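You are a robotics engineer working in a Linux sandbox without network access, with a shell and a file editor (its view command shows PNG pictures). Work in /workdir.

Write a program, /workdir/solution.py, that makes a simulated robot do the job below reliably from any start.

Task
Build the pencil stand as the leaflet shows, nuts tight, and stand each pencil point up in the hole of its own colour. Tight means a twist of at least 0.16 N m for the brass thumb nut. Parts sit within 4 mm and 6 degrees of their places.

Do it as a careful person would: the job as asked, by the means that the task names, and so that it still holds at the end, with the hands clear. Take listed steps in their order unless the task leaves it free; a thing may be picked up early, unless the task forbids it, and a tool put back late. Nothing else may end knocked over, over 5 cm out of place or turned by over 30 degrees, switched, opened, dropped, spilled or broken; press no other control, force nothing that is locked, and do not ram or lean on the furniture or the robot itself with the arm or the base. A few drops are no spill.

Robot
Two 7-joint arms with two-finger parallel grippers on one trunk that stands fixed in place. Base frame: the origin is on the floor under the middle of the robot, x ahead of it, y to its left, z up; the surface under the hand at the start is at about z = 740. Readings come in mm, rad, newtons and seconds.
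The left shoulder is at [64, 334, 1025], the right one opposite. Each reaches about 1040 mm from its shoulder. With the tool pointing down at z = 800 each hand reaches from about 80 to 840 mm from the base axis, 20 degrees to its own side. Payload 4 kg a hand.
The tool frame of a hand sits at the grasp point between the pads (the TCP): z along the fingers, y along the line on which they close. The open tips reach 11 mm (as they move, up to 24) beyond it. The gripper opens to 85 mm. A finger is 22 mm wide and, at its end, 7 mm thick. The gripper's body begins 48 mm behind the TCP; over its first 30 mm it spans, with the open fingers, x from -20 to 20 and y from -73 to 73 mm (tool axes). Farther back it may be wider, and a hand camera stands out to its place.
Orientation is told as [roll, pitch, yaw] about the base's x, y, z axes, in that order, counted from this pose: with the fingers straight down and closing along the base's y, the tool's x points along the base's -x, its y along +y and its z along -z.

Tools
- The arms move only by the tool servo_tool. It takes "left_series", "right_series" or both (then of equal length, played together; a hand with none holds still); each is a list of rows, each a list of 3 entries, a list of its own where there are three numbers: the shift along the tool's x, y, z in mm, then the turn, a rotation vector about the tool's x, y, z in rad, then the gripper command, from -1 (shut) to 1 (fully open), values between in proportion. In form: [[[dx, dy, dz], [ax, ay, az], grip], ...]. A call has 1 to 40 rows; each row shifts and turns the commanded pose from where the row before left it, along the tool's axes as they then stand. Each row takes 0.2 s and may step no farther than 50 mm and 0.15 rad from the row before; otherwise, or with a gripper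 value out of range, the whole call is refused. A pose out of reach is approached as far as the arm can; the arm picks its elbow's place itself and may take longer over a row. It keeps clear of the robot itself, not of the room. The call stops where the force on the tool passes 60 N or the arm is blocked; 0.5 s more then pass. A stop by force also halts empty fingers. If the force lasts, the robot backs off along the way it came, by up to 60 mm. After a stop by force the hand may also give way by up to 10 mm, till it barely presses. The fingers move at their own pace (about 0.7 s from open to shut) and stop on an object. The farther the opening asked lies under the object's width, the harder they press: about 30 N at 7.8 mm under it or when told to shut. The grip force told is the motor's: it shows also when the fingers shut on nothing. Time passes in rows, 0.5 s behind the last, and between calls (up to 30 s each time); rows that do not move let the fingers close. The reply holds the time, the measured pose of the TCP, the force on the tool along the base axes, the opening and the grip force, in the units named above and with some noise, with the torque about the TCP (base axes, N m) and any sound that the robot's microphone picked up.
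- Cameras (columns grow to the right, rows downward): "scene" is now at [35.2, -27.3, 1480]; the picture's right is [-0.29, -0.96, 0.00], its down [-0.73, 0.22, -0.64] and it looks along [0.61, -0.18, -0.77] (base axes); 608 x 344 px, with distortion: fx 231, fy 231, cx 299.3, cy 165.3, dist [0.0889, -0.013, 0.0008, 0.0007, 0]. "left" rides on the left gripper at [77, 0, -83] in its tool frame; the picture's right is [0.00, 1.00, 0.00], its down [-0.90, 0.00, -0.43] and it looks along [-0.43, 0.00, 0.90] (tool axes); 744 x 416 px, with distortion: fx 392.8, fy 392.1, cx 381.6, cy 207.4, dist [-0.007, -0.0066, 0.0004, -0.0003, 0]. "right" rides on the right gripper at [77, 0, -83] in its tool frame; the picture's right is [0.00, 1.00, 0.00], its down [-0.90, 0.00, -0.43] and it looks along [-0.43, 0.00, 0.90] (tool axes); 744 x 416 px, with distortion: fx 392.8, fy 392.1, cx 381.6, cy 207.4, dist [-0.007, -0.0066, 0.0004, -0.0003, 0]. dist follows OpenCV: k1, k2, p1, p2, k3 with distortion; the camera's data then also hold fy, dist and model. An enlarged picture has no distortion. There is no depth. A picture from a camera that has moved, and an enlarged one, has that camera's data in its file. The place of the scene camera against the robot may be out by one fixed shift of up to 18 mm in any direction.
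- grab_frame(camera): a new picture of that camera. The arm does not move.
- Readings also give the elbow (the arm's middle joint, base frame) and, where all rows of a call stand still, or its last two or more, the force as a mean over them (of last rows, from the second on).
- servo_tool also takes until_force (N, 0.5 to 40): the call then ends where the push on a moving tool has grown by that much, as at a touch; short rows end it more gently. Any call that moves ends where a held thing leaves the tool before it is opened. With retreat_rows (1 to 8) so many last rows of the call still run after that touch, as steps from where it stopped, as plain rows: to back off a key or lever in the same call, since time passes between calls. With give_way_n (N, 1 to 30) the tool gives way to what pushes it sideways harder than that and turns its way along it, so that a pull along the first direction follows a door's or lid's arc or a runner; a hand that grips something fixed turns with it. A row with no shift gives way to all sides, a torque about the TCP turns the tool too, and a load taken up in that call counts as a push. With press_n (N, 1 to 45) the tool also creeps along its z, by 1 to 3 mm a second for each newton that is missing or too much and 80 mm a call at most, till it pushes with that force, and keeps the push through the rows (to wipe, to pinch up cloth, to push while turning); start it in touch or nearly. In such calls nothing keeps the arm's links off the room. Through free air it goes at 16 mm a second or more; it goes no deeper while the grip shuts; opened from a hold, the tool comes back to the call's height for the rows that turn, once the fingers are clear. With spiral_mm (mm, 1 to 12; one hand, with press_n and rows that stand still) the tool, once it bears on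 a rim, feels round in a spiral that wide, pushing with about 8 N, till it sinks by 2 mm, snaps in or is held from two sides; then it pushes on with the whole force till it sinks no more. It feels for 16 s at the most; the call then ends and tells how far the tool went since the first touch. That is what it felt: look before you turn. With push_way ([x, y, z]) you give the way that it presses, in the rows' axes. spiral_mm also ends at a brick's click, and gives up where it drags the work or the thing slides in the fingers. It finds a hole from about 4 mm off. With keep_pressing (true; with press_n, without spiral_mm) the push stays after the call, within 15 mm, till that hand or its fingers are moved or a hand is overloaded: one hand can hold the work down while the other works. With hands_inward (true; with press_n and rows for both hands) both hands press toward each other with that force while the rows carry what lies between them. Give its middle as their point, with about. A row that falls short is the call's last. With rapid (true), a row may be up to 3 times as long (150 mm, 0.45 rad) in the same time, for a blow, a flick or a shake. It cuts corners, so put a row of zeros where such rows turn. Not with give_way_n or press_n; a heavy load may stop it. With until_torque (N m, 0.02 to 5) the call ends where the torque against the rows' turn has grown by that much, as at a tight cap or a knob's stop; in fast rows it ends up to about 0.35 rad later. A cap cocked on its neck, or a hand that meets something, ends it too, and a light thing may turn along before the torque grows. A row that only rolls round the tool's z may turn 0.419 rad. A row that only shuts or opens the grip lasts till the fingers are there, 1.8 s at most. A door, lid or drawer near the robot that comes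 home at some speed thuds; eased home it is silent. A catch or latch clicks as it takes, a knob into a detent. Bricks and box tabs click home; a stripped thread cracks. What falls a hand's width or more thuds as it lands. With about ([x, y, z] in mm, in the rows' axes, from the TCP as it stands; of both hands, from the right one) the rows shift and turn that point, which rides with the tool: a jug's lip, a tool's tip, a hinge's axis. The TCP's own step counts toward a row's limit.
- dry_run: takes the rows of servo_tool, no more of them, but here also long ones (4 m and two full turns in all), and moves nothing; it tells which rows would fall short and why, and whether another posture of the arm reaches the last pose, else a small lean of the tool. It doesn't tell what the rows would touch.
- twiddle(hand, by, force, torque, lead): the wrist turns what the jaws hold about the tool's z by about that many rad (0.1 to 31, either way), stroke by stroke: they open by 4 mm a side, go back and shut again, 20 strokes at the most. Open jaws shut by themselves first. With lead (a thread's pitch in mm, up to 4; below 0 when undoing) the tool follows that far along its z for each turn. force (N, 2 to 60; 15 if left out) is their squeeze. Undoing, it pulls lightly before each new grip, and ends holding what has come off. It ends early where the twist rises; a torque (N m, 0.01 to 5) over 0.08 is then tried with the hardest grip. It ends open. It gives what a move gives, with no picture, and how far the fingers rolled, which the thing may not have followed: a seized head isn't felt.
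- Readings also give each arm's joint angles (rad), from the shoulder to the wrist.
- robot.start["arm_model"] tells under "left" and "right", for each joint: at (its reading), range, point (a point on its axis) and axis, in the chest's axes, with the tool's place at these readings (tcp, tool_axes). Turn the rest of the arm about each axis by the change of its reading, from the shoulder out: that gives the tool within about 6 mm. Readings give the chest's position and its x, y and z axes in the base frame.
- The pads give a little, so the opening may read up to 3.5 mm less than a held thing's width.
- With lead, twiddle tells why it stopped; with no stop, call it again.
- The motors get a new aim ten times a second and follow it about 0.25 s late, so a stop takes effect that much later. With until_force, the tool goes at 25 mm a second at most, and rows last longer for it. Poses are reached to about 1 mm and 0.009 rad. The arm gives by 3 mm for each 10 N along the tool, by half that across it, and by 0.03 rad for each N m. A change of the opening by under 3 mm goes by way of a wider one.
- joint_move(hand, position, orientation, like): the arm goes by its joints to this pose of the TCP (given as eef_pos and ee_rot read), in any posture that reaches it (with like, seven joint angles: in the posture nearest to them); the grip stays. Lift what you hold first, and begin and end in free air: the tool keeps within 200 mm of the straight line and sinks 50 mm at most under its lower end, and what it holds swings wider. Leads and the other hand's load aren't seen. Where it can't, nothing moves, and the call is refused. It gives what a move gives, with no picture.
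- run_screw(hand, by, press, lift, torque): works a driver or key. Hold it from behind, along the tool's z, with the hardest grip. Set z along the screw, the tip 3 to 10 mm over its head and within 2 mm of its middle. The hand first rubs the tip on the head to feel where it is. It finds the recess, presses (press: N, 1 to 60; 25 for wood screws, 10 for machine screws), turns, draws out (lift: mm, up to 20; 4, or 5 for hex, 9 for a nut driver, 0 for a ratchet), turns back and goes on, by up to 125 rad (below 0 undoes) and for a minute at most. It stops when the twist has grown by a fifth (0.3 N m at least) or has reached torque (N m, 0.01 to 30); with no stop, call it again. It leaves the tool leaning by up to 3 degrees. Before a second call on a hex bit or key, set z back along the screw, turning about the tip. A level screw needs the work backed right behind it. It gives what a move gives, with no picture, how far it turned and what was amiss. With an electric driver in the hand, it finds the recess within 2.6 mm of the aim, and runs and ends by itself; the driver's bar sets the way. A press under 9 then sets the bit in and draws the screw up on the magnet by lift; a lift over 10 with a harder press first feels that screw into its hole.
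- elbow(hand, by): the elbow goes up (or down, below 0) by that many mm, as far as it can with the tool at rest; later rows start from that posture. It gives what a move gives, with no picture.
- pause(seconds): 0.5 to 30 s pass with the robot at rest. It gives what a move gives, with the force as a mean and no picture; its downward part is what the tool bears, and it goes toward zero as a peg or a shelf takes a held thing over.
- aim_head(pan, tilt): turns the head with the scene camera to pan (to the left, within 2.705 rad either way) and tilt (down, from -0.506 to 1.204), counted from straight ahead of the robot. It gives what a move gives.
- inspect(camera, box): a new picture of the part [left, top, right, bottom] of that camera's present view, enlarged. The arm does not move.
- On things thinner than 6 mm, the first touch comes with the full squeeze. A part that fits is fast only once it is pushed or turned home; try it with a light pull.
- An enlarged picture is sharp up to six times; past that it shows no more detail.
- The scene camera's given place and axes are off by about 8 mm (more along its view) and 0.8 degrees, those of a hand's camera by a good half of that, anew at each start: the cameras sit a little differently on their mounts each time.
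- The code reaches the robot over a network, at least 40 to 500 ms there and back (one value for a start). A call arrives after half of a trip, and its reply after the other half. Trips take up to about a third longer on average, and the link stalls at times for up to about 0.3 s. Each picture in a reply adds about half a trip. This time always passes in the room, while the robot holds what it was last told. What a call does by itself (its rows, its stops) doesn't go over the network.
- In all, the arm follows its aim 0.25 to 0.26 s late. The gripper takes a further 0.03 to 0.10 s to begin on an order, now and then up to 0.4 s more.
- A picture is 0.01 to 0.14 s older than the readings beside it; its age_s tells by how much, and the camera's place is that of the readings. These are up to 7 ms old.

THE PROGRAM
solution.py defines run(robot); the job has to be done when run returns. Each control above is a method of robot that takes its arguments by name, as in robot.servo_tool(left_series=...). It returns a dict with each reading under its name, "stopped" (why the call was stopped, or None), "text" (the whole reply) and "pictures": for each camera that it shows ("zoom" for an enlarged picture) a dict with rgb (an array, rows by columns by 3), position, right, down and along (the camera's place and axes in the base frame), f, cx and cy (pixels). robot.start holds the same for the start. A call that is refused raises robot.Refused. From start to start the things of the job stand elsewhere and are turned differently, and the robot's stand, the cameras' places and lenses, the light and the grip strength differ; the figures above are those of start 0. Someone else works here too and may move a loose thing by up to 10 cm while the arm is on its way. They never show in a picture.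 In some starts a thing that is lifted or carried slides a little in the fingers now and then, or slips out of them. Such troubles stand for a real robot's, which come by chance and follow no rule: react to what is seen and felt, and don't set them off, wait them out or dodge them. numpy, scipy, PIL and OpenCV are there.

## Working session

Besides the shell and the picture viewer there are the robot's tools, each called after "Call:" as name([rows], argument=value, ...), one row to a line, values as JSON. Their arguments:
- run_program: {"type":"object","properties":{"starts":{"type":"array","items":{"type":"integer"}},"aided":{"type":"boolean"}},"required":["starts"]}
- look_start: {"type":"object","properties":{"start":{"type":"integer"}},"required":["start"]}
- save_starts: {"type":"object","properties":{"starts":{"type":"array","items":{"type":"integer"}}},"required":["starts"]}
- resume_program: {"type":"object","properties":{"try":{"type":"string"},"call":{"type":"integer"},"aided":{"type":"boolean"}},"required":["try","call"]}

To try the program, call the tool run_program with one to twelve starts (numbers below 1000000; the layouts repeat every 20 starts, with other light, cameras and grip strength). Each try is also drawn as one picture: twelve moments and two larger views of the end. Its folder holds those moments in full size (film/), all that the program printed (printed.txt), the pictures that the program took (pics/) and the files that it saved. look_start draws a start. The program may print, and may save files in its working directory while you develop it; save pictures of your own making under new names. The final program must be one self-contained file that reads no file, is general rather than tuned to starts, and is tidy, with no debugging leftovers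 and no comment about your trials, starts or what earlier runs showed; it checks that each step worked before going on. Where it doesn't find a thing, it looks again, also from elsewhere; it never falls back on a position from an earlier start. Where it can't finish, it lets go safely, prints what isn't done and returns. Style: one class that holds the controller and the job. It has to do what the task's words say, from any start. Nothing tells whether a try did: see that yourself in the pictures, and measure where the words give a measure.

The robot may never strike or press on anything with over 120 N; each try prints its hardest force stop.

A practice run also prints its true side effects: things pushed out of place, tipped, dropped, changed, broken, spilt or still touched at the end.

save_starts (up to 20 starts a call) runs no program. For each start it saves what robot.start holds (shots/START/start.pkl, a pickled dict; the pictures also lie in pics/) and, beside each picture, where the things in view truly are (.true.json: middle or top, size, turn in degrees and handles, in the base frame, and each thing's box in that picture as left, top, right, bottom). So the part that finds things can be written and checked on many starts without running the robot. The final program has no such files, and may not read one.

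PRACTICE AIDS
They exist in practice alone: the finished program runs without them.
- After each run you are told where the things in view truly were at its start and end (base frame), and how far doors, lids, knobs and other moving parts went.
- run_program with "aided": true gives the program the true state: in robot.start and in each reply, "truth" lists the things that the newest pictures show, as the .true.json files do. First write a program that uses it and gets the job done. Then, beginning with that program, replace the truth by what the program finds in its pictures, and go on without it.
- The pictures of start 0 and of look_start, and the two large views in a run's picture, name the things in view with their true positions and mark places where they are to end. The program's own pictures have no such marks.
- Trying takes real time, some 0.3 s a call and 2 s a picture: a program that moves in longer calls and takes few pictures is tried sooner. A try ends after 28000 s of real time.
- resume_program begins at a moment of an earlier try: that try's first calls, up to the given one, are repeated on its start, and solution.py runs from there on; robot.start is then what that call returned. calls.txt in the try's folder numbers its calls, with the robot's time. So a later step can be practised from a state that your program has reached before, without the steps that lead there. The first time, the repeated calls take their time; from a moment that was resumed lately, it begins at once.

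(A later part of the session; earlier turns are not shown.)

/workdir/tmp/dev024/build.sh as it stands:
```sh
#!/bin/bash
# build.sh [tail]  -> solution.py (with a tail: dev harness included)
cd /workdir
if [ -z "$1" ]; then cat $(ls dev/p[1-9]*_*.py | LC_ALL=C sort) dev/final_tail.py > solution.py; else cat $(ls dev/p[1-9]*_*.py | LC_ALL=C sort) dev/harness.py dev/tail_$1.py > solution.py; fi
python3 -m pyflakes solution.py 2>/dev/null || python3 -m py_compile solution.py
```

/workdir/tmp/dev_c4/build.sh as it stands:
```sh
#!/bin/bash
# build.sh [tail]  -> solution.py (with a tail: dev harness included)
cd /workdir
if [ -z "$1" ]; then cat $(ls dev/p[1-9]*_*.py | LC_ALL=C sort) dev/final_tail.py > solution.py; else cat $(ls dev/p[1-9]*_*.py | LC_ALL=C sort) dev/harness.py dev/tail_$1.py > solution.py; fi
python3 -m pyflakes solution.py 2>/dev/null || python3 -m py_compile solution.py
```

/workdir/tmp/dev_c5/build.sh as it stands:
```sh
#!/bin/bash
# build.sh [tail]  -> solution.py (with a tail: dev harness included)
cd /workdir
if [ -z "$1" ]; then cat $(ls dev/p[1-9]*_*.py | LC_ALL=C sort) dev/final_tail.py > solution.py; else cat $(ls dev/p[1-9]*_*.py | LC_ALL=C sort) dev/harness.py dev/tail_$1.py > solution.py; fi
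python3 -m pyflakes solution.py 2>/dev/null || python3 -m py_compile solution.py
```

```bash
cd /workdir; cat dev/p7_pencils.py dev/p8_top.py dev/final_tail.py dev/harness.py dev/tail_full.py
```

```text
    # Handling pencils. The right hand picks one up, the left turns it upright, and the right takes it by its point.

    def survey_tray(self, colours, swerve):
        """Finds the tray, and lists the pencils of these colours that lie in it."""
        centre = self.tray.mean(0) if len(self.tray) else self.base[:3] - [0, 300, 10]
        self.tray = find_flat(self.scan(centre, 460, swerve), "tray", TABLE + 16, centre, 330)
        if len(self.tray):
            centre = self.tray.mean(0)
            found = find_pencils(self.scan(centre, 340, swerve), centre, np.ptp(self.tray, axis=0)[:2] / 2 + 40)
            self.loose = name_pencils(found, colours, self.loose)
            log("TRAY", centre, np.ptp(self.tray, axis=0), found, self.loose)

    def search_pencil(self, colour, near, swerve):
        """Looks the table over for the pencil of this colour."""
        for centre, views in self.patches(near, swerve):
            found = find_pencils([keyed(view, colour) for view in views], centre, 200)
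            found = [p for p in found if all(distance_to(q, p.at) > 4 for q in self.loose + self.built)]
            log("PATCH", centre, found)
            for pencil in name_pencils(found, [colour], []):
                heading = math.degrees(bearing(pencil.axis) - bearing(pencil.at - self.shoulder["right"]))
                views = self.look_from("right", pencil.at, 105, (heading + 90, 25, 290), (heading - 90, 25, 290))
                pencil = at_rest(fit_pencil([keyed(view, colour) for view in views], pencil, 4, 0.04, 20))
                log("CLOSE", pencil)
                if pencil.score > 0.3:
                    self.loose.append(pencil)
                    return pencil
        raise RuntimeError(f"the {colour} pencil is not to be seen")

    def locate(self, k, anew, near, swerve):
        """The k-th pencil, as listed or looked for anew."""
        colours = list(PAINTS)[k:]
        self.loose = [part for part in self.loose if hasattr(part, "colour")]
        if anew or all(pencil.colour != colours[0] for pencil in self.loose):
            self.park("left")
            self.survey_tray(colours, swerve)
        return next((p for p in self.loose if p.colour == colours[0]), None) or self.search_pencil(colours[0], near, swerve)

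    def meeting(self):
        """The place beside the stand where the hands meet, and the axes of the left and the right hand there."""
        place = np.array([min(self.base[0] - 132, 410), self.base[1] - 242, TABLE + 110])
        return place, tool_axes(rad(-75), rad(90)), tool_axes(rad(15))

    def pencil_grip(self, pencil):
        """A free pose of the right hand, with its opening, that grips the pencil across."""
        shoulder, things, ground = self.shoulder["right"], self.obstacles(but=pencil), self.ground()
        stand = np.vstack([surface(part) for part in self.built])
        options = []
        for along, side, lean in product(range(-70, 71, 10), (-1, 1), (0, -15, 15, -30, 30)):
            x, pinch = side * pencil.axis, pencil.at + along * pencil.axis
            z = turn(x * rad(lean)) @ unit(x * x[2] - UP)
            p, R = pinch - (fingertip(15) - 7) * z, np.c_[x, np.cross(z, x), z]
            if self.reaches("right", p, R, 7) and lowest(p - 4 * z, R, 12) > TABLE - 1.5:
                cramped = clearance(np.vstack([stand, ground[ground[:, 2] > pinch[2] - 3]]), p, R, 15) < 4
                options.append((abs(along - 8) + 3 * abs(lean) + 150 * cramped + strain(shoulder, p, R), p, R))
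        for (gap, room), (_, p, R) in product(((14, 0), (12, 0), (11, -2)), sorted(options, key=itemgetter(0))):
            if all(clearance(things, p - back * R[:, 2], R, gap) > room for back in (3, 15, 35)):
                return p, R, gap
        raise RuntimeError(f"the {pencil.colour} pencil cannot be gripped where it is")

    def hand_over(self, giver, taker, p, back):
        """The taker goes on to p and grips the pencil; the giver lets go and draws back."""
        if self.feel(taker, p - self.aim[taker][0], 4) and norm(p - self.pose(taker)[0]) > 3:
            self.withdraw(taker, 44, 60)
            raise RuntimeError(f"the {taker} hand touched the pencil too soon")
        pencil, kept, self.held[giver] = self.load(giver), self.held[giver], None
        if self.grip(taker, 0) < 3:
            self.held[giver] = kept
            self.withdraw(taker, 44, 60)
            raise RuntimeError(f"the {taker} hand did not get the pencil")
        held = in_tool(pencil, *self.pose(taker))
        log("HANDED", held)
        self.held[taker] = altered(held, at=held.at * [1, 0, 1], axis=unit(held.axis * [1, 0, 1]))
        self.withdraw(giver, 44, back)

    def turn_upright(self):
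        """Changes the right hand's grip from across the pencil to along it, with the point inside the hand."""
        (place, upright, R), held = self.meeting(), self.held["right"]
        ahead, self.gap["left"] = upright[:, 2], 44.0
        if self.pose("left")[1][2, 2] < -0.5:
            self.travel(right=(place + 100 * ahead, R))
            self.swing_to("left", place - 110 * ahead + 250 * UP, upright @ turn([0, -0.2, 0]), [1.1, 0.5, 0, 1.6, 0, -0.8, 0])
            self.travel(left=(place - 110 * ahead, upright))
        axis, taken = R[:, 0] * np.sign(held.axis[0]), -held.at[0] * held.axis[0]
        taken += -46 if taken > -25 else 46
        place = place + max(taken + 20, 0) * UP + 22 * R[:, 0] * (taken * held.axis[0] > 0)
        p, Q = place - (fingertip(8) - 9) * ahead, np.c_[axis, np.cross(ahead, axis), ahead]
        self.travel(right=(place - taken * axis - R @ held.at, R), left=(p - 95 * ahead, Q))
        self.move("left", (p - 30 * ahead, Q))
        self.hand_over("right", "left", p + self.load("right").at + taken * axis - place, 110 - taken)
        self.move("left", (self.aim["left"][0], upright))
        pencil = self.load("left")
        p = pencil.at + 48 * pencil.axis + fingertip(8) * UP
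        self.move("right", (p + 50 * UP, R))
        self.hand_over("left", "right", p, 95)

    def gauge(self):
        """Shows the pencil to the left hand's camera, and corrects its place in the right hand, never to shorter."""
        (place, _, R), held = self.meeting(), self.held["right"]
        self.travel(right=(place - 30 * UP - R @ end_of(held, -1), R))
        seen, share = fit_in_jaws(self.look("left", place + 25 * UP, 80), held, *self.pose("right"))
        log("GAUGE", share, end_of(seen, -1) - end_of(held, -1), end_of(seen, 1) - end_of(held, 1))
        aside, _, longer = end_of(seen, -1) - end_of(held, -1)
        if share > (0.8 if abs(aside) > 2.5 else 0.6):
            self.held["right"] = altered(seen, at=seen.at + min(longer, 0) * seen.axis)

    def threading(self, hole, R, z):
        """The pose that holds the pencil through the hole with its butt at height z, as upright as the reach allows."""
        shoulder, butt = self.shoulder["right"], end_of(self.held["right"], -1)
        for lean in np.radians(np.arange(0, 10, 0.25)):
            tilt = turn(lean * unit(np.cross(hole - shoulder, UP)))
            p = hole + (z - hole[2]) * tilt[:, 2] - tilt @ R @ butt
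            if wrist_distance(shoulder, p, tilt @ R) < 725:
                break
        return p, tilt @ R

    def beside_hole(self, k):
        wheel = self.wheel()[1]
        return around(wheel[:3], HOLE_CIRCLE + 4, wheel[3] - (k + 0.4) * math.pi / 6)

    def carry_round(self, k):
        """Carries the pencil round the stand to just above the ring, beside the k-th hole; returns the hand's axes."""
        wheel, held = self.wheel()[1], self.held["right"]
        hole, (p0, R0) = holes_of(wheel)[k], self.aim["right"]
        first, last = bearing(p0 - wheel[:3]), bearing(hole - wheel[:3])
        outward = bearing(hole - self.shoulder["right"])
        start = wrap(bearing(R0[:, 0]) - outward)
        end = wrap(last + math.pi / 2 - outward, math.pi)
        sweep, way = wrap(last - first), []
        for s in np.linspace(0, 1, 2 + int(abs(sweep) / 0.5)):
            R = tool_axes(outward + start + s * (end - start))
            R = turn(swing(R @ held.axis, UP)) @ R
            way.append(self.threading(around(wheel[:3], 95, first + s * sweep), R, wheel[2] + 17))
        self.move("right", (np.r_[p0[:2], way[0][0][2]], R0), *way, self.threading(self.beside_hole(k), R, wheel[2] + 13))
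        return R

    def lower(self, place, R, heights):
        """Takes the pencil's butt down through these heights until it touches; returns its height there, or None."""
        p, Q = self.threading(place, R, heights[0])
        self.settle("right", p, Q, end_of(self.held["right"], -1))
        log("ABOVE", end_of(self.load("right"), -1) - place)
        miss = self.aim["right"][0] - p
        path = [self.threading(place, R, z) for z in heights[1:]]
        touched = self.play({"right": [(p + miss, Q) for p, Q in path]}, until_force=4)
        log("SUNK", end_of(self.load("right"), -1) - place)
        return end_of(self.load("right"), -1)[2] if touched else None

    def sink(self, k, R):
        """Feels the pencil's length on the ring and lowers it through the k-th hole; tells whether it is in its pocket."""
        place, held = self.beside_hole(k), self.held["right"]
        top, floor, hole = place[2], self.base[2], holes_of(self.wheel()[1])[k]
        reached = self.lower(place, R, np.arange(top + 13, top - 26, -2))
        if reached:
            held.at, reached = held.at + (top - reached) * held.axis, top
            self.shift("right", 6 * UP)
        heights = np.r_[np.arange(top + 4, top - 5, -2), np.linspace(top - 14, floor + 12, 5), np.arange(floor + 4, floor - 22, -2)]
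        for nudge in NUDGES:
            if not reached:
                break
            place, start = hole + R @ (self.offset + nudge), min(reached, top) + 6
            reached = self.lower(place, R, np.r_[start, heights[heights < start]])
            if reached and reached < top - 10 < start:
                self.offset = np.clip(self.offset + 0.6 * nudge, -2.5, 2.5)
            if reached and reached < floor - POCKET_DEPTH / 2 - 1:
                return True
        self.move("right", self.threading(place, R, top + 30), stride=15.0)
        return False

    def stand(self, k, pencil):
        """Stands the pencil in the k-th hole."""
        self.pick(pencil, *self.pencil_grip(pencil), pencil)
        self.turn_upright()
        for _ in range(3):
            self.gauge()
            R = self.carry_round(k)
            if self.check_stand() and self.sink(k, R):
                pocket = np.r_[holes_of(self.wheel()[1])[k][:2], self.base[2] - POCKET_DEPTH]
                self.built.append(standing_on("pencil", pocket, colour=pencil.colour, lacquer=pencil.lacquer))
                self.withdraw("right", 16, 65)
                return
        raise RuntimeError(f"the {pencil.colour} pencil did not go into its pocket")

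    # The whole job

    def put_down(self):
        """Sets what the hands hold on the table, and takes the left hand aside."""
        if self.held["left"]:
            self.park("right")
            p, R = self.aim["left"][0], self.meeting()[1] @ turn([0, 0, 0.5])
            self.move("left", (p, R), (p + (TABLE + 15 - lowest(p, R, 44)) * UP, R), stride=25.0)
            self.withdraw("left", 44)
        self.park("left")
        if self.held["right"] and self.flipped("right"):
            self.park("right")
        if self.held["right"]:
            self.set_down(sum(self.rests_for(self.load("right")), []))

    def attempt(self, kind, k, trial):
        """One try at a step; each but the first begins with empty hands and new pictures."""
        near, swerve = self.pose("right")[0], SWERVES[max(trial - 1, 0) % 3]
        if trial:
            self.put_down()
            self.park("right")
            self.gap["right"] = 85.0
        if kind == "base":
            self.take_stock(self.calibrate())
        elif self.count(kind) > k:
            return
        elif kind == "pencil":
            self.stand(k, self.locate(k, trial > 0, near, swerve))
        else:
            if trial:
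                with suppress(RuntimeError):
                    self.find_stand()
                self.park("right")
                self.take_stock(self.overview(swerve))
                log(self.loose)
                self.park("left")
                if all(part.kind != kind for part in self.loose):
                    self.search(kind, near, swerve)
            self.fit(kind, k)

    def persist(self, kind, k):
        """Takes one step of the leaflet, looking anew after each trouble; tells whether it is done."""
        self.felt, self.ghosts, self.missed = np.zeros((0, 3)), [], []
        for trial in range(8):
            try:
                self.attempt(kind, k, trial)
                return True
            except (RuntimeError, self.robot.Refused) as trouble:
                print(f"Trouble with {name_of(kind, k)}: {trouble}.")
        return False

    def look_over(self):
        """Looks at the stand from two sides, and names any pencil that does not show in its hole."""
        views = self.look_from("right", self.base[:3] + 90 * UP, 110, (40, 40, 340), (-40, 40, 340), spins=[0])
        for pencil in self.built:
            if pencil.kind == "pencil":
                share = max(fit_part([view], pencil, 1, 0.01, (2, 1))[1] for view in views)
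                log("LOOK OVER", pencil.colour, share)
                if share < 0.2:
                    print(f"The {pencil.colour} pencil does not show in its hole.")

    def build(self):
        """Works through the leaflet, and ends with both hands empty and aside."""
        undone = list(STEPS)
        while undone and self.persist(*undone[0]):
            undone.pop(0)
        if undone:
            print("Not done: " + ", ".join(name_of(*step) for step in undone) + ".")
        for _ in range(3):
            try:
                self.put_down()
                self.park("right")
                return self.look_over()
            except (RuntimeError, self.robot.Refused) as trouble:
                print(f"Trouble at the end: {trouble}.")


def run(robot):
    PencilStand(robot).build()

import pickle, time, traceback
LOG = open("log.txt", "w")
def log(*a):
    LOG.write(" ".join(str(np.round(x, 2)) if isinstance(x, (np.ndarray, float)) else show(x) for x in a) + "\n"); LOG.flush()
def show(x):
    if isinstance(x, Item) and hasattr(x, "kind"):
        return "<%s %s %s %s>" % (getattr(x, "colour", "") + x.kind, x.at.round(1), x.axis.round(3), round(getattr(x, "score", 0), 2))
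    if isinstance(x, (list, tuple)): return "[" + ", ".join(show(y) for y in x) + "]"
    if isinstance(x, np.ndarray): return str(x.round(2)) if x.size < 7 else "R(z=%s,x=%s)" % (x[:, 2].round(2), x[:, 0].round(2)) if x.shape == (3, 3) else "arr%s" % (x.shape,)
    if isinstance(x, Item): return "view"
    if isinstance(x, float): return "%.2f" % x
    return str(x)[:300]
np.set_printoptions(suppress=True, linewidth=200)
class Spy:
    def __init__(s, robot): s.robot = robot; s.start = robot.start; s.n = 0; s.Refused = robot.Refused; s.truth = {}
    def __getattr__(s, name):
        def call(**k):
            r = getattr(s.robot, name)(**k); s.n += 1
            hands = [h for h in HANDS if h + "_series" in k or k.get("hand") == h]
            opts = {a: (len(b) if "series" in a else b) for a, b in k.items()}
            std = ("eef_pos", "ee_rot", "contact_force", "torque", "grip_width", "finger_force", "joint angles", "elbow", "chest", "head pan", "joints allow", "mean force")
            extra = {a: b for a, b in r.items() if a not in ("text", "pictures", "truth", "time") and not any(t in a for t in std) and b is not None}
            log("  #%d t=%.1f" % (s.n, r.get("time", 0)), name, opts, *["%s p=%s F=%s T=%s w=%s ff=%s j=%s" % (h, r[h + "_eef_pos"], r[h + "_contact_force"], r[h + "_torque"], r[h + "_grip_width"], r[h + "_finger_force"], np.round(r[h + "_joint angles"], 1).tolist()) for h in hands if h + "_eef_pos" in r], str(extra) if extra else "")
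            if name in ("twiddle",) or "spiral_mm" in k: LOG.write("     TEXT " + " | ".join(l for l in r["text"].split("\n") if not l.startswith(("left_", "right_", "chest", "head", "time", "left joints", "right joints")))[:700] + "\n")
            return r
        return call
def trace(names, funcs=()):
    def wrapm(name, f, skip):
        def g(*a, **k):
            if skip: log(">", name, show(a[skip:]), show(list(k.items())) if k else "")
            try: r = f(*a, **k)
            except RuntimeError as e:
                log("!", name, e); raise
            if r is not None: log("<", name, show(r))
            return r
        return g
    for name in names: setattr(PencilStand, name, wrapm(name, getattr(PencilStand, name), 1))
    for name in funcs: globals()[name] = wrapm(name, globals()[name], 0)
def dump(job, name="state.pkl"):
    pickle.dump({k: v for k, v in vars(job).items() if k not in ("robot",)}, open(name, "wb"))

trace(["examine", "take_stock", "calibrate", "fit", "pick", "gripping", "set_down", "insert", "start_thread", "set_aside", "find_stand", "swing_to", "tighten", "pencil_grip", "hand_over", "turn_upright", "carry_round", "sink", "stand", "locate", "search", "attempt", "put_down", "gauge", "shoving"], ["find_parts"])
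_persist = PencilStand.persist
def persist(self, kind, k):
    r = _persist(self, kind, k)
    dump(self, "state_%d.pkl" % self.robot.n)
    if (kind, k) == ("base", 0): log(self.loose)
    return r
PencilStand.persist = persist
def run(robot):
    job = PencilStand(Spy(robot))
    try:
        job.build()
    except Exception:
        print(traceback.format_exc()); log(traceback.format_exc())
    dump(job); print(len(job.built), job.now["time"], job.robot.n)
```

```bash
cd /workdir; cat dev/p1_geom.py dev/p4_plan.py
```

```text
import math
from contextlib import suppress
from itertools import product
from operator import itemgetter
from types import SimpleNamespace as Item

import cv2
import numpy as np
from scipy import ndimage
from scipy.optimize import least_squares, linear_sum_assignment
from scipy.spatial import cKDTree
from scipy.spatial.transform import Rotation

rad = math.radians
UP = np.array([0.0, 0.0, 1.0])
HANDS = ("left", "right")
TABLE, SIDE_ROOM = 740.0, 770.0
UPPER_ARM, FOREARM, WRIST = 420.8, 314.5, 309.5
CAMERA_AT = np.array([77.0, 0.0, -83.0])
CAMERA_AXES = np.array([[0, -0.903, -0.43], [1, 0, 0], [0, -0.43, 0.903]])
SIGHTLINE = np.array([-0.334, 0.0, 0.943])
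TABLE_COLOUR, KEY_COLOUR = np.float32([120, 132, 134]), np.float32([130, 240, 190])
HOLE_CIRCLE, HOLE_RADIUS, STUD_CIRCLE = 56.0, 4.65, 36.0
BASE_TOP = 766.0
RADIUS = {"base": 71.5, "stud": 3.0, "spacer": 9.0, "ring": 69.5, "nut": 11.5, "cup": 20.0, "pencil": 3.8}
LENGTH = {"base": 26.0, "stud": 66.0, "spacer": 50.0, "ring": 8.0, "nut": 10.0, "cup": 85.0, "pencil": 175.0}
WIDTH = {"spacer": 18.0, "ring": 51.0, "nut": 23.0, "cup": 40.0, "pencil": 7.6}
NUT_COLLAR, NUT_PITCH, NUT_TORQUE = 4.0, 1.0, 0.22
PENCIL_CONE, POCKET_DEPTH = 13.0, 10.0
STEPS = [(kind, k) for kind, count in (("base", 1), ("spacer", 3), ("ring", 1), ("nut", 3), ("cup", 1), ("pencil", 12))
         for k in range(count)]
SWERVES = (0, 20, -20)
NUDGES = np.array([[x, y, 0] for x, y in ((0, 0), (0, 0), (-1.8, 0), (1.8, 0), (0, 1.8), (0, -1.8),
                                          (-2, 2), (2, -2), (-2, -2), (2, 2))])
CHAMFER = {"base": 2.0, "ring": 1.2}
PAINTS = {"red": (171, 40, 40), "orange": (196, 108, 30), "yellow": (195, 170, 25), "green": (55, 125, 40),
          "teal": (35, 130, 135), "blue": (45, 70, 160), "purple": (108, 68, 150), "pink": (204, 126, 165),
          "white": (205, 203, 205), "grey": (128, 130, 135), "black": (45, 42, 42), "brown": (110, 70, 45)}
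WOOD = (160, 115, 90)
LACQUERS = {"red": (151, 19, 20), "orange": (177, 85, 16), "yellow": (157, 126, 9), "green": (66, 148, 44),
            "teal": (17, 147, 156), "blue": (36, 63, 171), "purple": (99, 40, 141), "pink": (172, 89, 121),
            "white": (156, 149, 147), "grey": (114, 113, 120), "black": (30, 22, 24), "brown": (105, 58, 26)}


def name_of(kind, k):
    return f"the {list(PAINTS)[k]} pencil" if kind == "pencil" else f"{kind} {k + 1}"


def altered(item, **changes):
    return Item(**{**vars(item), **changes})


def unit(v):
    v = np.asarray(v, float)
    return v / np.maximum(np.linalg.norm(v, axis=-1, keepdims=True), 1e-9)


def norm(v):
    return float(np.linalg.norm(v))


def wrap(angle, period=2 * math.pi):
    return (angle + period / 2) % period - period / 2


def level(angle):
    return np.array([math.cos(angle), math.sin(angle), 0.0])


def bearing(v):
    return math.atan2(v[1], v[0])


def turn(rotvec):
    return cv2.Rodrigues(np.array(rotvec, float))[0]


def turn_of(R):
    return Rotation.from_matrix(R).as_rotvec()


def swing(a, b):
    """The rotation vector of the shortest turn that takes direction a to b."""
    axis = np.cross(a, b)
    return unit(axis) * math.atan2(norm(axis), np.dot(a, b))


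def tool_axes(heading, lean=0.0):
    """Fingers down with the camera toward heading, then the tips swung that way by lean."""
    x = level(heading) * math.cos(lean) + UP * math.sin(lean)
    z = level(heading) * math.sin(lean) - UP * math.cos(lean)
    return np.c_[x, np.cross(z, x), z]


def wrist_distance(shoulder, p, R):
    return norm(p - WRIST * R[:, 2] - shoulder)


def roll_of(shoulder, p, R):
    """The hand's roll, counted from the posture with the camera facing away from the shoulder."""
    plain = turn(swing(-UP, R[:, 2])) @ tool_axes(bearing(p - WRIST * R[:, 2] - shoulder))
    return math.atan2(R[:, 0] @ plain[:, 1], R[:, 0] @ plain[:, 0])


def arm_of(shoulder, p, R):
    """With the elbow up: the span from shoulder to wrist, the elbow's axis and the forearm's direction."""
    span = p - WRIST * R[:, 2] - shoulder
    d, side = norm(span), unit([-span[1], span[0], 0])
    bend = math.acos(np.clip((FOREARM ** 2 + d * d - UPPER_ARM ** 2) / (2 * FOREARM * d), -1, 1))
    return span, side, turn(side * bend) @ span / d


def leeway(shoulder, p, R):
    """How far (mm) a pose lies within the arm's length and the wrist's utmost bend."""
    span, _, forearm = arm_of(shoulder, p, R)
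    return min(729 - norm(span), 200 * (R[:, 2] @ forearm + 0.46))


def reach(shoulder, p, R):
    """How far (mm) a pose lies within the easy reach of an arm with its elbow up and its wrist bent down."""
    span, side, forearm = arm_of(shoulder, p, R)
    wrist = (shoulder + span)[:2]
    return min(729 - norm(span), norm(span) - 280, (span - FOREARM * forearm) @ np.cross(side, UP) - 115,
               200 * (R[:, 2] @ np.cross(side, forearm) - 0.2), 200 * (R[:, 2] @ forearm + 0.35),
               200 * (rad(140) - abs(roll_of(shoulder, p, R))), norm(wrist * [1, 0.7]) - 200,
               norm(wrist - shoulder[:2] * [1, -1]) - 235, SIDE_ROOM - abs(wrist[1]))


def strain(shoulder, p, R):
    """A cost that grows as the hand leans and rolls."""
    return 60 * (1 + R[2, 2]) + 8 * abs(roll_of(shoulder, p, R))

# The shape of a hand, and room for it.

def fingertip(gap):
    return 24.2 - 57.15 + math.sqrt(57.15 ** 2 - (gap / 2 - 5.5) ** 2)


def hand_boxes(gap):
    """Middles and half sizes of boxes, in the tool's frame, that hold the hand at this opening."""
    t, h = fingertip(gap), gap / 2
    finger = [(-11, 11, h, h + 7, t - 8, t), (-11, 11, h, h + 14, t - 40, t - 7),
              (-19, 19, h + 4, h + 26, t - 50, t - 37), (-19, 19, h + 4, h + 40, t - 64, t - 43),
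              (-20, 20, 12, min(h + 56, 74), t - 90, t - 52)]
    boxes = [(a, b, *sorted((side * c, side * d)), e, f) for a, b, c, d, e, f in finger for side in (-1, 1)]
    boxes += [(-20, 20, -45, 45, -80, -48), (-20, 20, -74, 74, -90, -60), (-38, 38, -45, 45, -140, -78),
              (-54, 99, -19, 19, -165, -79), (-50, 50, -50, 50, -370, -130)]
    boxes = np.reshape(boxes, (-1, 3, 2))
    return boxes.mean(2), np.diff(boxes)[..., 0] / 2


def hand_points(p, R, gap):
    """Points all over a hand."""
    lattice = np.array(list(product((-1, 0, 1), (-1, 0, 1), np.linspace(-1, 1, 5))))
    return p + np.vstack([middle + half * lattice for middle, half in zip(*hand_boxes(gap))]) @ R.T


def clearance(points, p, R, gap, held=None):
    """The least distance of the points from the hand and from what it holds."""
    q = (points - p) @ R
    q = q[(np.abs(q[:, :2]).max(1) < 190) & (q[:, 2] < 200)]
    if not len(q):
        return 50.0
    middles, halves = hand_boxes(gap)
    out = np.abs(q[:, None] - middles) - halves
    least = (np.linalg.norm(np.maximum(out, 0), axis=-1) + np.minimum(out.max(-1), 0)).min()
    return min(least, distance_to(held, q).min() if held else 50.0, 50.0)


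def lowest(p, R, gap):
    middles, halves = hand_boxes(gap)
    return p[2] + (middles @ R[2] - halves @ np.abs(R[2])).min()


def grips_on(part):
    """Ways to grip a part near its top: a cost, the tool's pose, and the part with its axis toward that top."""
    tip = fingertip(WIDTH[part.kind])
    if part.kind == "ring":
        for heading, lean, side, down in product(range(0, 360, 10), (0, 10), (-1, 1), (2.8, 1.2)):
            R = turn(swing(UP, part.axis)) @ tool_axes(rad(heading), rad(lean))
            pinch = part.at + 44 * side * R[:, 1] + (11 * math.sin(rad(lean)) - down) * part.axis
            yield 3 * lean - 30 * down, pinch - tip * R[:, 2], R, part
        return
    down, bites = {"spacer": (12, (12, 6)), "nut": (5, (4, 2, 0)), "cup": (5, (6, 3))}[part.kind]
    if part.axis[2] < 0.995 and part.kind != "nut":
        down, bites = 16, (10, 7, 4, 2)
    asides = (0, -4, 4, -8, 8) if part.kind == "nut" and part.axis[2] < 0.5 else (0,)
    for side in (1, -1) if part.kind == "spacer" and part.axis[2] < 0.5 else (1,):
        top = altered(part, axis=side * part.axis)
        for heading, lean in product(range(0, 360, 15), range(-60, 61, 5)):
            R = tool_axes(bearing(top.axis) + rad(heading), rad(lean))
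            skew = math.acos(np.clip(-R[:, 2] @ top.axis, -1, 1))
            if abs(R[:, 1] @ top.axis) < 0.1 and (skew < rad(141) or part.kind == "nut"):
                R = turn(swing(R[:, 1], unit(R[:, 1] - top.axis * (R[:, 1] @ top.axis)))) @ R
                for bite, aside in product(bites, asides):
                    cost = 50 * (skew if top.axis[2] > -0.5 else math.pi - skew) + 3 * (bites[0] - bite + abs(aside))
                    yield cost, end_of(top, 1) - down * top.axis + R @ [aside, 0, bite - tip], R, top


def poses_for(held, goal):
    """The tool's poses that put what it holds at the goal."""
    closing, side = unit([0, 1, 0] - held.axis[1] * held.axis), unit(np.cross(goal.axis, [1e-3, 0, 1]))
    R = np.c_[goal.axis, side, np.cross(goal.axis, side)] @ [held.axis, closing, np.cross(held.axis, closing)]
    spins = [bearing(goal.red) - bearing(R @ held.red)] if goal.kind == "ring" else np.radians(range(0, 360, 10))
    return [(goal.at - Q @ held.at, Q) for Q in (turn(goal.axis * spin) @ R for spin in spins)]
```

```bash
cd /workdir; dev/build.sh full; cat tmp/t58.py; cat tmp/t53.py; cat tmp/job.py
```

```text
exec(open('/workdir/tmp/job.py').read())
import time
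job=job_of('runs/024_start71/state.pkl'); job.missed=[]
print(show(job.loose))
def test(part):
    job.loose=[part]; t=time.time(); g=any(job.gripping(part,r) for r in job.rests_for(part)); o='grip' if g else ''
    for n in range(3):
        if g: break
        try: p,R,way=job.shoving(part)
        except RuntimeError as e: o+=' NO SHOVE'; break
        o+=' shove %s %s %s'%(p.round(),show(R),way.round(2)); part.at=part.at+58*way
        g=any(job.gripping(part,r) for r in job.rests_for(part)); o+=' -> grip' if g else ''
    return o+' %.0fs'%(time.time()-t)
print(test(job.loose[0]))
for kind in ('cup','spacer'):
  for a in (0,90,180,-90):
    for s in (1,):
      part=part_at(kind,np.r_[job.base[:2],740+RADIUS[kind]]+(71.5+RADIUS[kind])*level(rad(a)),s*level(rad(a+90)))
      print(kind,a,test(part))
B=job.board; T=job.tray
for kind in ('cup','spacer'):
    r=RADIUS[kind]
    print(kind,'board',test(part_at(kind,[B[np.abs(B[:,1]-B[:,1].mean())<30,0].min()-r,B[:,1].mean(),740+r],[0,1,0])))
    print(kind,'tray',test(part_at(kind,[T[:,0].min()-r,T[:,1].mean(),740+r],[0,1,0])))
import re,glob,sys,numpy as np
from collections import Counter
C=Counter(); G=[]
for f in sorted(glob.glob(sys.argv[1]+'/log.txt')):
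    out=[];cur=None
    for l in open(f):
        if l.startswith('> sink'): cur=[]; k=int(l.split('[')[1].split(',')[0])
        if l.startswith('SUNK'): cur.append(float(l.strip().strip(']').split()[-1]))
        if l.startswith('< sink'): out.append('%d:%s'%(k,''.join('r' if z>-10 else 'b' if z>-62 else '.' for z in cur))); C[len(cur)]+=1
        if l.startswith('GAUGE'):
            v=[float(x) for x in re.findall(r'-?\d+\.?\d*',l)]; G.append(v)
            if v[0]<0.85 or np.hypot(v[1],v[3])>1.8: out.append('G(%.2f %.1f %.1f)'%(v[0],v[1],v[3]))
    print(f[5:16],*out)
print(C); G=np.array(G); print(np.median(G,0),np.percentile(np.abs(G[:,[1,3]]),90,0))
import sys,os,pickle,warnings; sys.path.insert(0,'/workdir/tmp'); sys.path.insert(0,'/workdir/dev'); os.chdir('/workdir/tmp')
warnings.simplefilter('ignore')
exec(open('/workdir/solution.py').read())
os.chdir('/workdir')
from data import *; from mont import mont
def job_of(path):
    job=PencilStand.__new__(PencilStand); vars(job).update(pickle.load(open(path,'rb'))); return job
```

Call:
run_program(starts=[72,73])

```text
start 72: the program ran to its end; ended at 1762 s after 694 calls; force stops 0; side effects: none; picture: runs/025_start72/film.png
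truly, at the start (base frame, mm): stone stand base middle [557.0, -196.0, 786.0], turned -93.0 degrees; walnut spacer middle [522.0, -93.0, 765.0], turned -114.0 degrees; walnut spacer middle [443.0, -33.0, 765.0], turned 152.0 degrees; walnut spacer middle [443.0, 115.0, 765.0], turned 24.0 degrees; colour wheel ring middle [588.0, 160.0, 764.0], turned -15.0 degrees; teal brush cup middle [697.0, -134.0, 782.0], turned 124.0 degrees; signal red pencil middle [593.0, -520.0, 760.0], turned -179.0 degrees; bright orange pencil middle [592.0, -395.0, 760.0], turned -179.0 degrees; canary yellow pencil middle [599.0, -595.0, 760.0], turned 1.0 degrees; meadow green pencil middle [591.0, -445.0, 760.0], turned -179.0 degrees; lake teal pencil middle [590.0, -345.0, 760.0], turned -179.0 degrees; true blue pencil middle [597.0, -545.0, 760.0], turned 1.0 degrees; royal purple pencil middle [591.0, -470.0, 760.0], turned -179.0 degrees; lotus pink pencil middle [597.0, -620.0, 760.0], turned -179.0 degrees; chalk white pencil middle [594.0, -420.0, 760.0], turned -179.0 degrees; mist grey pencil middle [594.0, -570.0, 760.0], turned -179.0 degrees
truly, at the end (base frame, mm): stone stand base middle [556.0, -195.0, 786.0], turned -93.0 degrees; walnut spacer middle [566.0, -161.0, 791.0], turned -139.0 degrees; walnut spacer middle [580.0, -221.0, 791.0], turned 124.0 degrees; walnut spacer middle [521.0, -204.0, 791.0], turned -3.0 degrees; colour wheel ring middle [556.0, -195.0, 820.0], turned 27.0 degrees; teal brush cup middle [555.0, -194.0, 808.0], turned 127.0 degrees; signal red pencil middle [530.0, -146.0, 844.0], turned -131.0 degrees; bright orange pencil middle [558.0, -139.0, 843.0], turned 56.0 degrees; canary yellow pencil middle [586.0, -147.0, 843.0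], turned -99.0 degrees; meadow green pencil middle [605.0, -169.0, 843.0], turned 86.0 degrees; lake teal pencil middle [612.0, -197.0, 843.0], turned -141.0 degrees; true blue pencil middle [602.0, -225.0, 843.0], turned 37.0 degrees; royal purple pencil middle [581.0, -245.0, 843.0], turned -166.0 degrees; lotus pink pencil middle [553.0, -251.0, 843.0], turned 127.0 degrees; chalk white pencil middle [525.0, -242.0, 843.0], turned 56.0 degrees; mist grey pencil middle [506.0, -221.0, 843.0], turned 70.0 degrees
Trouble with base 1: a hand was stopped on its way: right hand out of reach, approached as far as the arm can.
Trouble with the white pencil: the pencil has moved.
24 1761.5 694

start 73: the program ran to its end; ended at 2077 s after 705 calls; force stops 0; side effects: none; picture: runs/025_start73/film.png
truly, at the start (base frame, mm): stone stand base middle [656.0, -305.0, 786.0], turned -166.0 degrees; walnut spacer middle [508.0, -346.0, 765.0], turned 116.0 degrees; walnut spacer middle [720.0, -121.0, 765.0], turned 120.0 degrees; walnut spacer middle [563.0, -135.0, 773.0], turned 160.0 degrees; colour wheel ring middle [588.0, 60.0, 764.0], turned -15.0 degrees; teal brush cup middle [446.0, -166.0, 782.0], turned -18.0 degrees; signal red pencil middle [618.0, -627.0, 760.0], turned 178.0 degrees; bright orange pencil middle [625.0, -502.0, 760.0], turned 178.0 degrees; canary yellow pencil middle [619.0, -702.0, 760.0], turned -2.0 degrees; meadow green pencil middle [621.0, -552.0, 760.0], turned 178.0 degrees; lake teal pencil middle [627.0, -452.0, 760.0], turned 178.0 degrees; true blue pencil middle [621.0, -652.0, 760.0], turned -2.0 degrees; royal purple pencil middle [620.0, -577.0, 760.0], turned 178.0 degrees; lotus pink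 pencil middle [615.0, -727.0, 760.0], turned 178.0 degrees; chalk white pencil middle [626.0, -527.0, 760.0], turned 178.0 degrees; mist grey pencil middle [616.0, -677.0, 760.0], turned 178.0 degrees
truly, at the end (base frame, mm): stone stand base middle [657.0, -305.0, 786.0], turned -167.0 degrees; walnut spacer middle [693.0, -307.0, 791.0], turned 112.0 degrees; walnut spacer middle [641.0, -274.0, 791.0], turned 81.0 degrees; walnut spacer middle [639.0, -336.0, 791.0], turned 159.0 degrees; colour wheel ring middle [657.0, -305.0, 820.0], turned 73.0 degrees; teal brush cup middle [657.0, -306.0, 808.0], turned -43.0 degrees; signal red pencil middle [604.0, -289.0, 843.0], turned -148.0 degrees; bright orange pencil middle [619.0, -264.0, 843.0], turned -176.0 degrees; canary yellow pencil middle [644.0, -250.0, 843.0], turned -28.0 degrees; meadow green pencil middle [674.0, -251.0, 843.0], turned 129.0 degrees; lake teal pencil middle [698.0, -267.0, 843.0], turned 115.0 degrees; true blue pencil middle [712.0, -292.0, 843.0], turned -123.0 degrees; royal purple pencil middle [710.0, -321.0, 843.0], turned -133.0 degrees; lotus pink pencil middle [696.0, -346.0, 843.0], turned 168.0 degrees; chalk white pencil middle [670.0, -359.0, 843.0], turned 145.0 degrees; mist grey pencil middle [641.0, -358.0, 843.0], turned 155.0 degrees
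Trouble with nut 1: the nut slipped out of the right hand.
Trouble with nut 2: the nut has moved.
24 2075.7 705
```

```bash
cd /workdir; python3 tmp/t53.py 'runs/025_*'; grep -n -A14 '^> sink' runs/025_start72/log.txt | sed -n 1,40p | cut -c1-260
```

```text
025_start72 0:r. 1:r. G(1.00 0.3 -1.8) 2:r. 3:rrr. 4:rrrr. 5:rr. 6:r. 7:r. G(0.65 0.7 0.3) 8:rrrrbb. 9:rrb. 10:r. 11:rr.
025_start73 0:r. 1:r. 2:r. 3:r. G(1.00 -0.8 -2.1) 4:r. 5:r. 6:rrrrrr. 7:r. 8:r. 9:r. 10:r. 11:rrrrr.
Counter({2: 16, 4: 2, 3: 2, 7: 2, 5: 1, 6: 1})
[ 1.     0.075  0.    -0.425 -0.245  0.    -0.425] [0.701 1.604]
683:> sink [0, R(z=[-0. -0. -1.],x=[ 0.89  0.46 -0.  ])] 
684-  #281 t=1060.6 servo_tool {'right_series': 1} right p=[538.1, -138.1, 1001.0] F=[-0.7, -0.5, 0.0] T=[0.02, -0.01, 0.01] w=7.7 ff=23.1 j=[0.8, 0.6, 0.7, 1.3, -0.4, 1.4, 0.4] 
685-      miss [ 0.06 -0.83  2.11] [-0.44  0.84  0.64]
686-  #282 t=1061.5 servo_tool {'right_series': 1} right p=[538.0, -137.7, 1000.6] F=[0.3, 1.3, -0.4] T=[0.03, 0.01, 0.02] w=7.7 ff=22.4 j=[0.8, 0.6, 0.7, 1.3, -0.3, 1.4, 0.4] 
687-      miss [-0.04 -0.43  1.71] [-4.48  2.12  1.65]
688-  #283 t=1062.5 servo_tool {'right_series': 1} right p=[538.5, -136.6, 1000.7] F=[-0.4, 0.0, 0.2] T=[-0.01, 0.0, 0.03] w=7.7 ff=22.5 j=[0.8, 0.6, 0.7, 1.3, -0.3, 1.4, 0.4] 
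689-      miss [0.46 0.67 1.81] [-4.48  2.12  1.65]
690-ABOVE [ 0.12 -0.05 14.8 ]
691-  #284 t=1065.0 servo_tool {'until_force': 4, 'right_series': 19} right p=[538.2, -137.2, 986.3] F=[0.3, 0.4, 0.6] T=[-0.02, 0.02, -0.02] w=7.7 ff=22.3 j=[0.8, 0.6, 0.7, 1.3, -0.4, 1.3, 0.4] {'stopped': "stopped in row 9 (right hand): the force on the tool
692-      miss [-0.02 -0.2  24.68] [3.15 0.45 0.64]
693-SUNK [0.09 0.58 0.41]
694-  #285 t=1066.0 servo_tool {'right_series': 1} right p=[537.2, -137.3, 992.0] F=[-0.5, -0.4, -0.4] T=[0.03, -0.03, 0.0] w=7.7 ff=22.5 j=[0.8, 0.6, 0.7, 1.3, -0.4, 1.3, 0.4] 
695-      miss [-1.  -0.1 -0.3] [ 0.04 -2.24  2.  ]
696-  #286 t=1067.0 servo_tool {'right_series': 1} right p=[527.5, -143.6, 992.4] F=[-0.4, 0.7, 0.2] T=[-0.09, -0.01, -0.01] w=7.7 ff=22.8 j=[0.8, 0.6, 0.7, 1.4, -0.4, 1.3, 0.4] 
697-      miss [-0.71  1.81  0.1 ] [-0.43  0.84 -7.36]
--
770:> sink [1, R(z=[ 0. -0. -1.],x=[ 1.   -0.04  0.  ])] 
771-  #313 t=1112.0 servo_tool {'right_series': 1} right p=[567.8, -135.7, 994.6] F=[-0.3, 0.0, 1.3] T=[-0.03, -0.01, 0.03] w=7.6 ff=22.7 j=[0.7, 0.7, 0.7, 1.2, -0.4, 1.4, -0.1] 
772-      miss [ 0.17  0.23 -0.5 ] [-0.05 -1.1   0.42]
773-ABOVE [ 0.34  0.22 12.5 ]
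774-  #314 t=1114.6 servo_tool {'until_force': 4, 'right_series': 19} right p=[566.3, -135.4, 982.0] F=[0.4, -0.5, -0.3] T=[-0.01, -0.02, -0.02] w=7.6 ff=22.6 j=[0.7, 0.7, 0.7, 1.2, -0.4, 1.4, -0.1] {'stopped': "stopped in row 10 (right hand): the force on the
775-      miss [-1.4   0.44 25.1 ] [-0.14 -3.09  0.42]
776-SUNK [-0.84  0.51 -0.1 ]
777-  #315 t=1115.5 servo_tool {'right_series': 1} right p=[566.3, -135.5, 987.6] F=[0.8, 0.2, 0.1] T=[-0.01, 0.0, 0.02] w=7.6 ff=22.7 j=[0.7, 0.7, 0.7, 1.2, -0.4, 1.4, -0.1] 
778-      miss [ 0.  -0.1 -0.4] [ 0.09  2.   -0.  ]
779-  #316 t=1116.7 servo_tool {'right_series': 1} right p=[554.8, -139.0, 988.4] F=[-0.2, 0.3, 0.3] T=[-0.05, 0.01, 0.0] w=7.6 ff=22.5 j=[0.7, 0.6, 0.7, 1.3, -0.4, 1.4, -0.1] 
780-      miss [-0.25 -0.92  0.39] [2.21 4.81 0.42]
781-ABOVE [-1.01 -0.57  6.38]
782-  #317 t=1122.4 servo_tool {'until_force': 4, 'right_series': 23} right p=[554.5, -138.5, 914.1] F=[0.7, -1.1, 0.7] T=[-0.03, -0.03, 0.03] w=7.6 ff=22.6 j=[0.7, 0.7, 0.7, 1.4, -0.4, 1.2, -0.1] {'stopped': "stopped in row 21 (right hand): the force on the t
783-      miss [-0.45 -0.05  9.93] [-2.05 -1.01  0.42]
784-SUNK [ -0.39  -0.74 -67.91]
--
851:> sink [2, R(z=[-0.  0. -1.],x=[ 0.84 -0.54 -0.  ])] 
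852-  #342 t=1165.3 servo_tool {'right_series': 1} right p=[598.7, -151.0, 997.2] F=[-0.3, 0.5, -1.2] T=[-0.02, 0.01, 0.02] w=7.3 ff=23.0 j=[0.7, 0.7, 0.8, 1.1, -0.5, 1.5, -0.6] 
853-      miss [-0.44  1.58  0.75] [-2.89  2.91  1.02]
854-  #343 t=1166.2 servo_tool {'right_series': 1} right p=[598.7, -151.3, 997.8] F=[-0.3, 0.4, -0.2] T=[0.0, 0.02, -0.04] w=7.3 ff=22.5 j=[0.7, 0.7, 0.8, 1.1, -0.5, 1.5, -0.6] 
855-      miss [-0.44  1.28  1.35] [ 3.71 -7.21  0.99]
856-  #344 t=1167.1 servo_tool {'right_series': 1} right p=[598.6, -151.4, 997.7] F=[0.2, -1.1, 0.2] T=[0.03, 0.01, 0.0] w=7.3 ff=23.3 j=[0.7, 0.7, 0.8, 1.1, -0.5, 1.5, -0.6] 
857-      miss [-0.54  1.18  1.25] [ 3.71 -7.21  0.99]
858-ABOVE [ 0.6   1.76 14.25]
```

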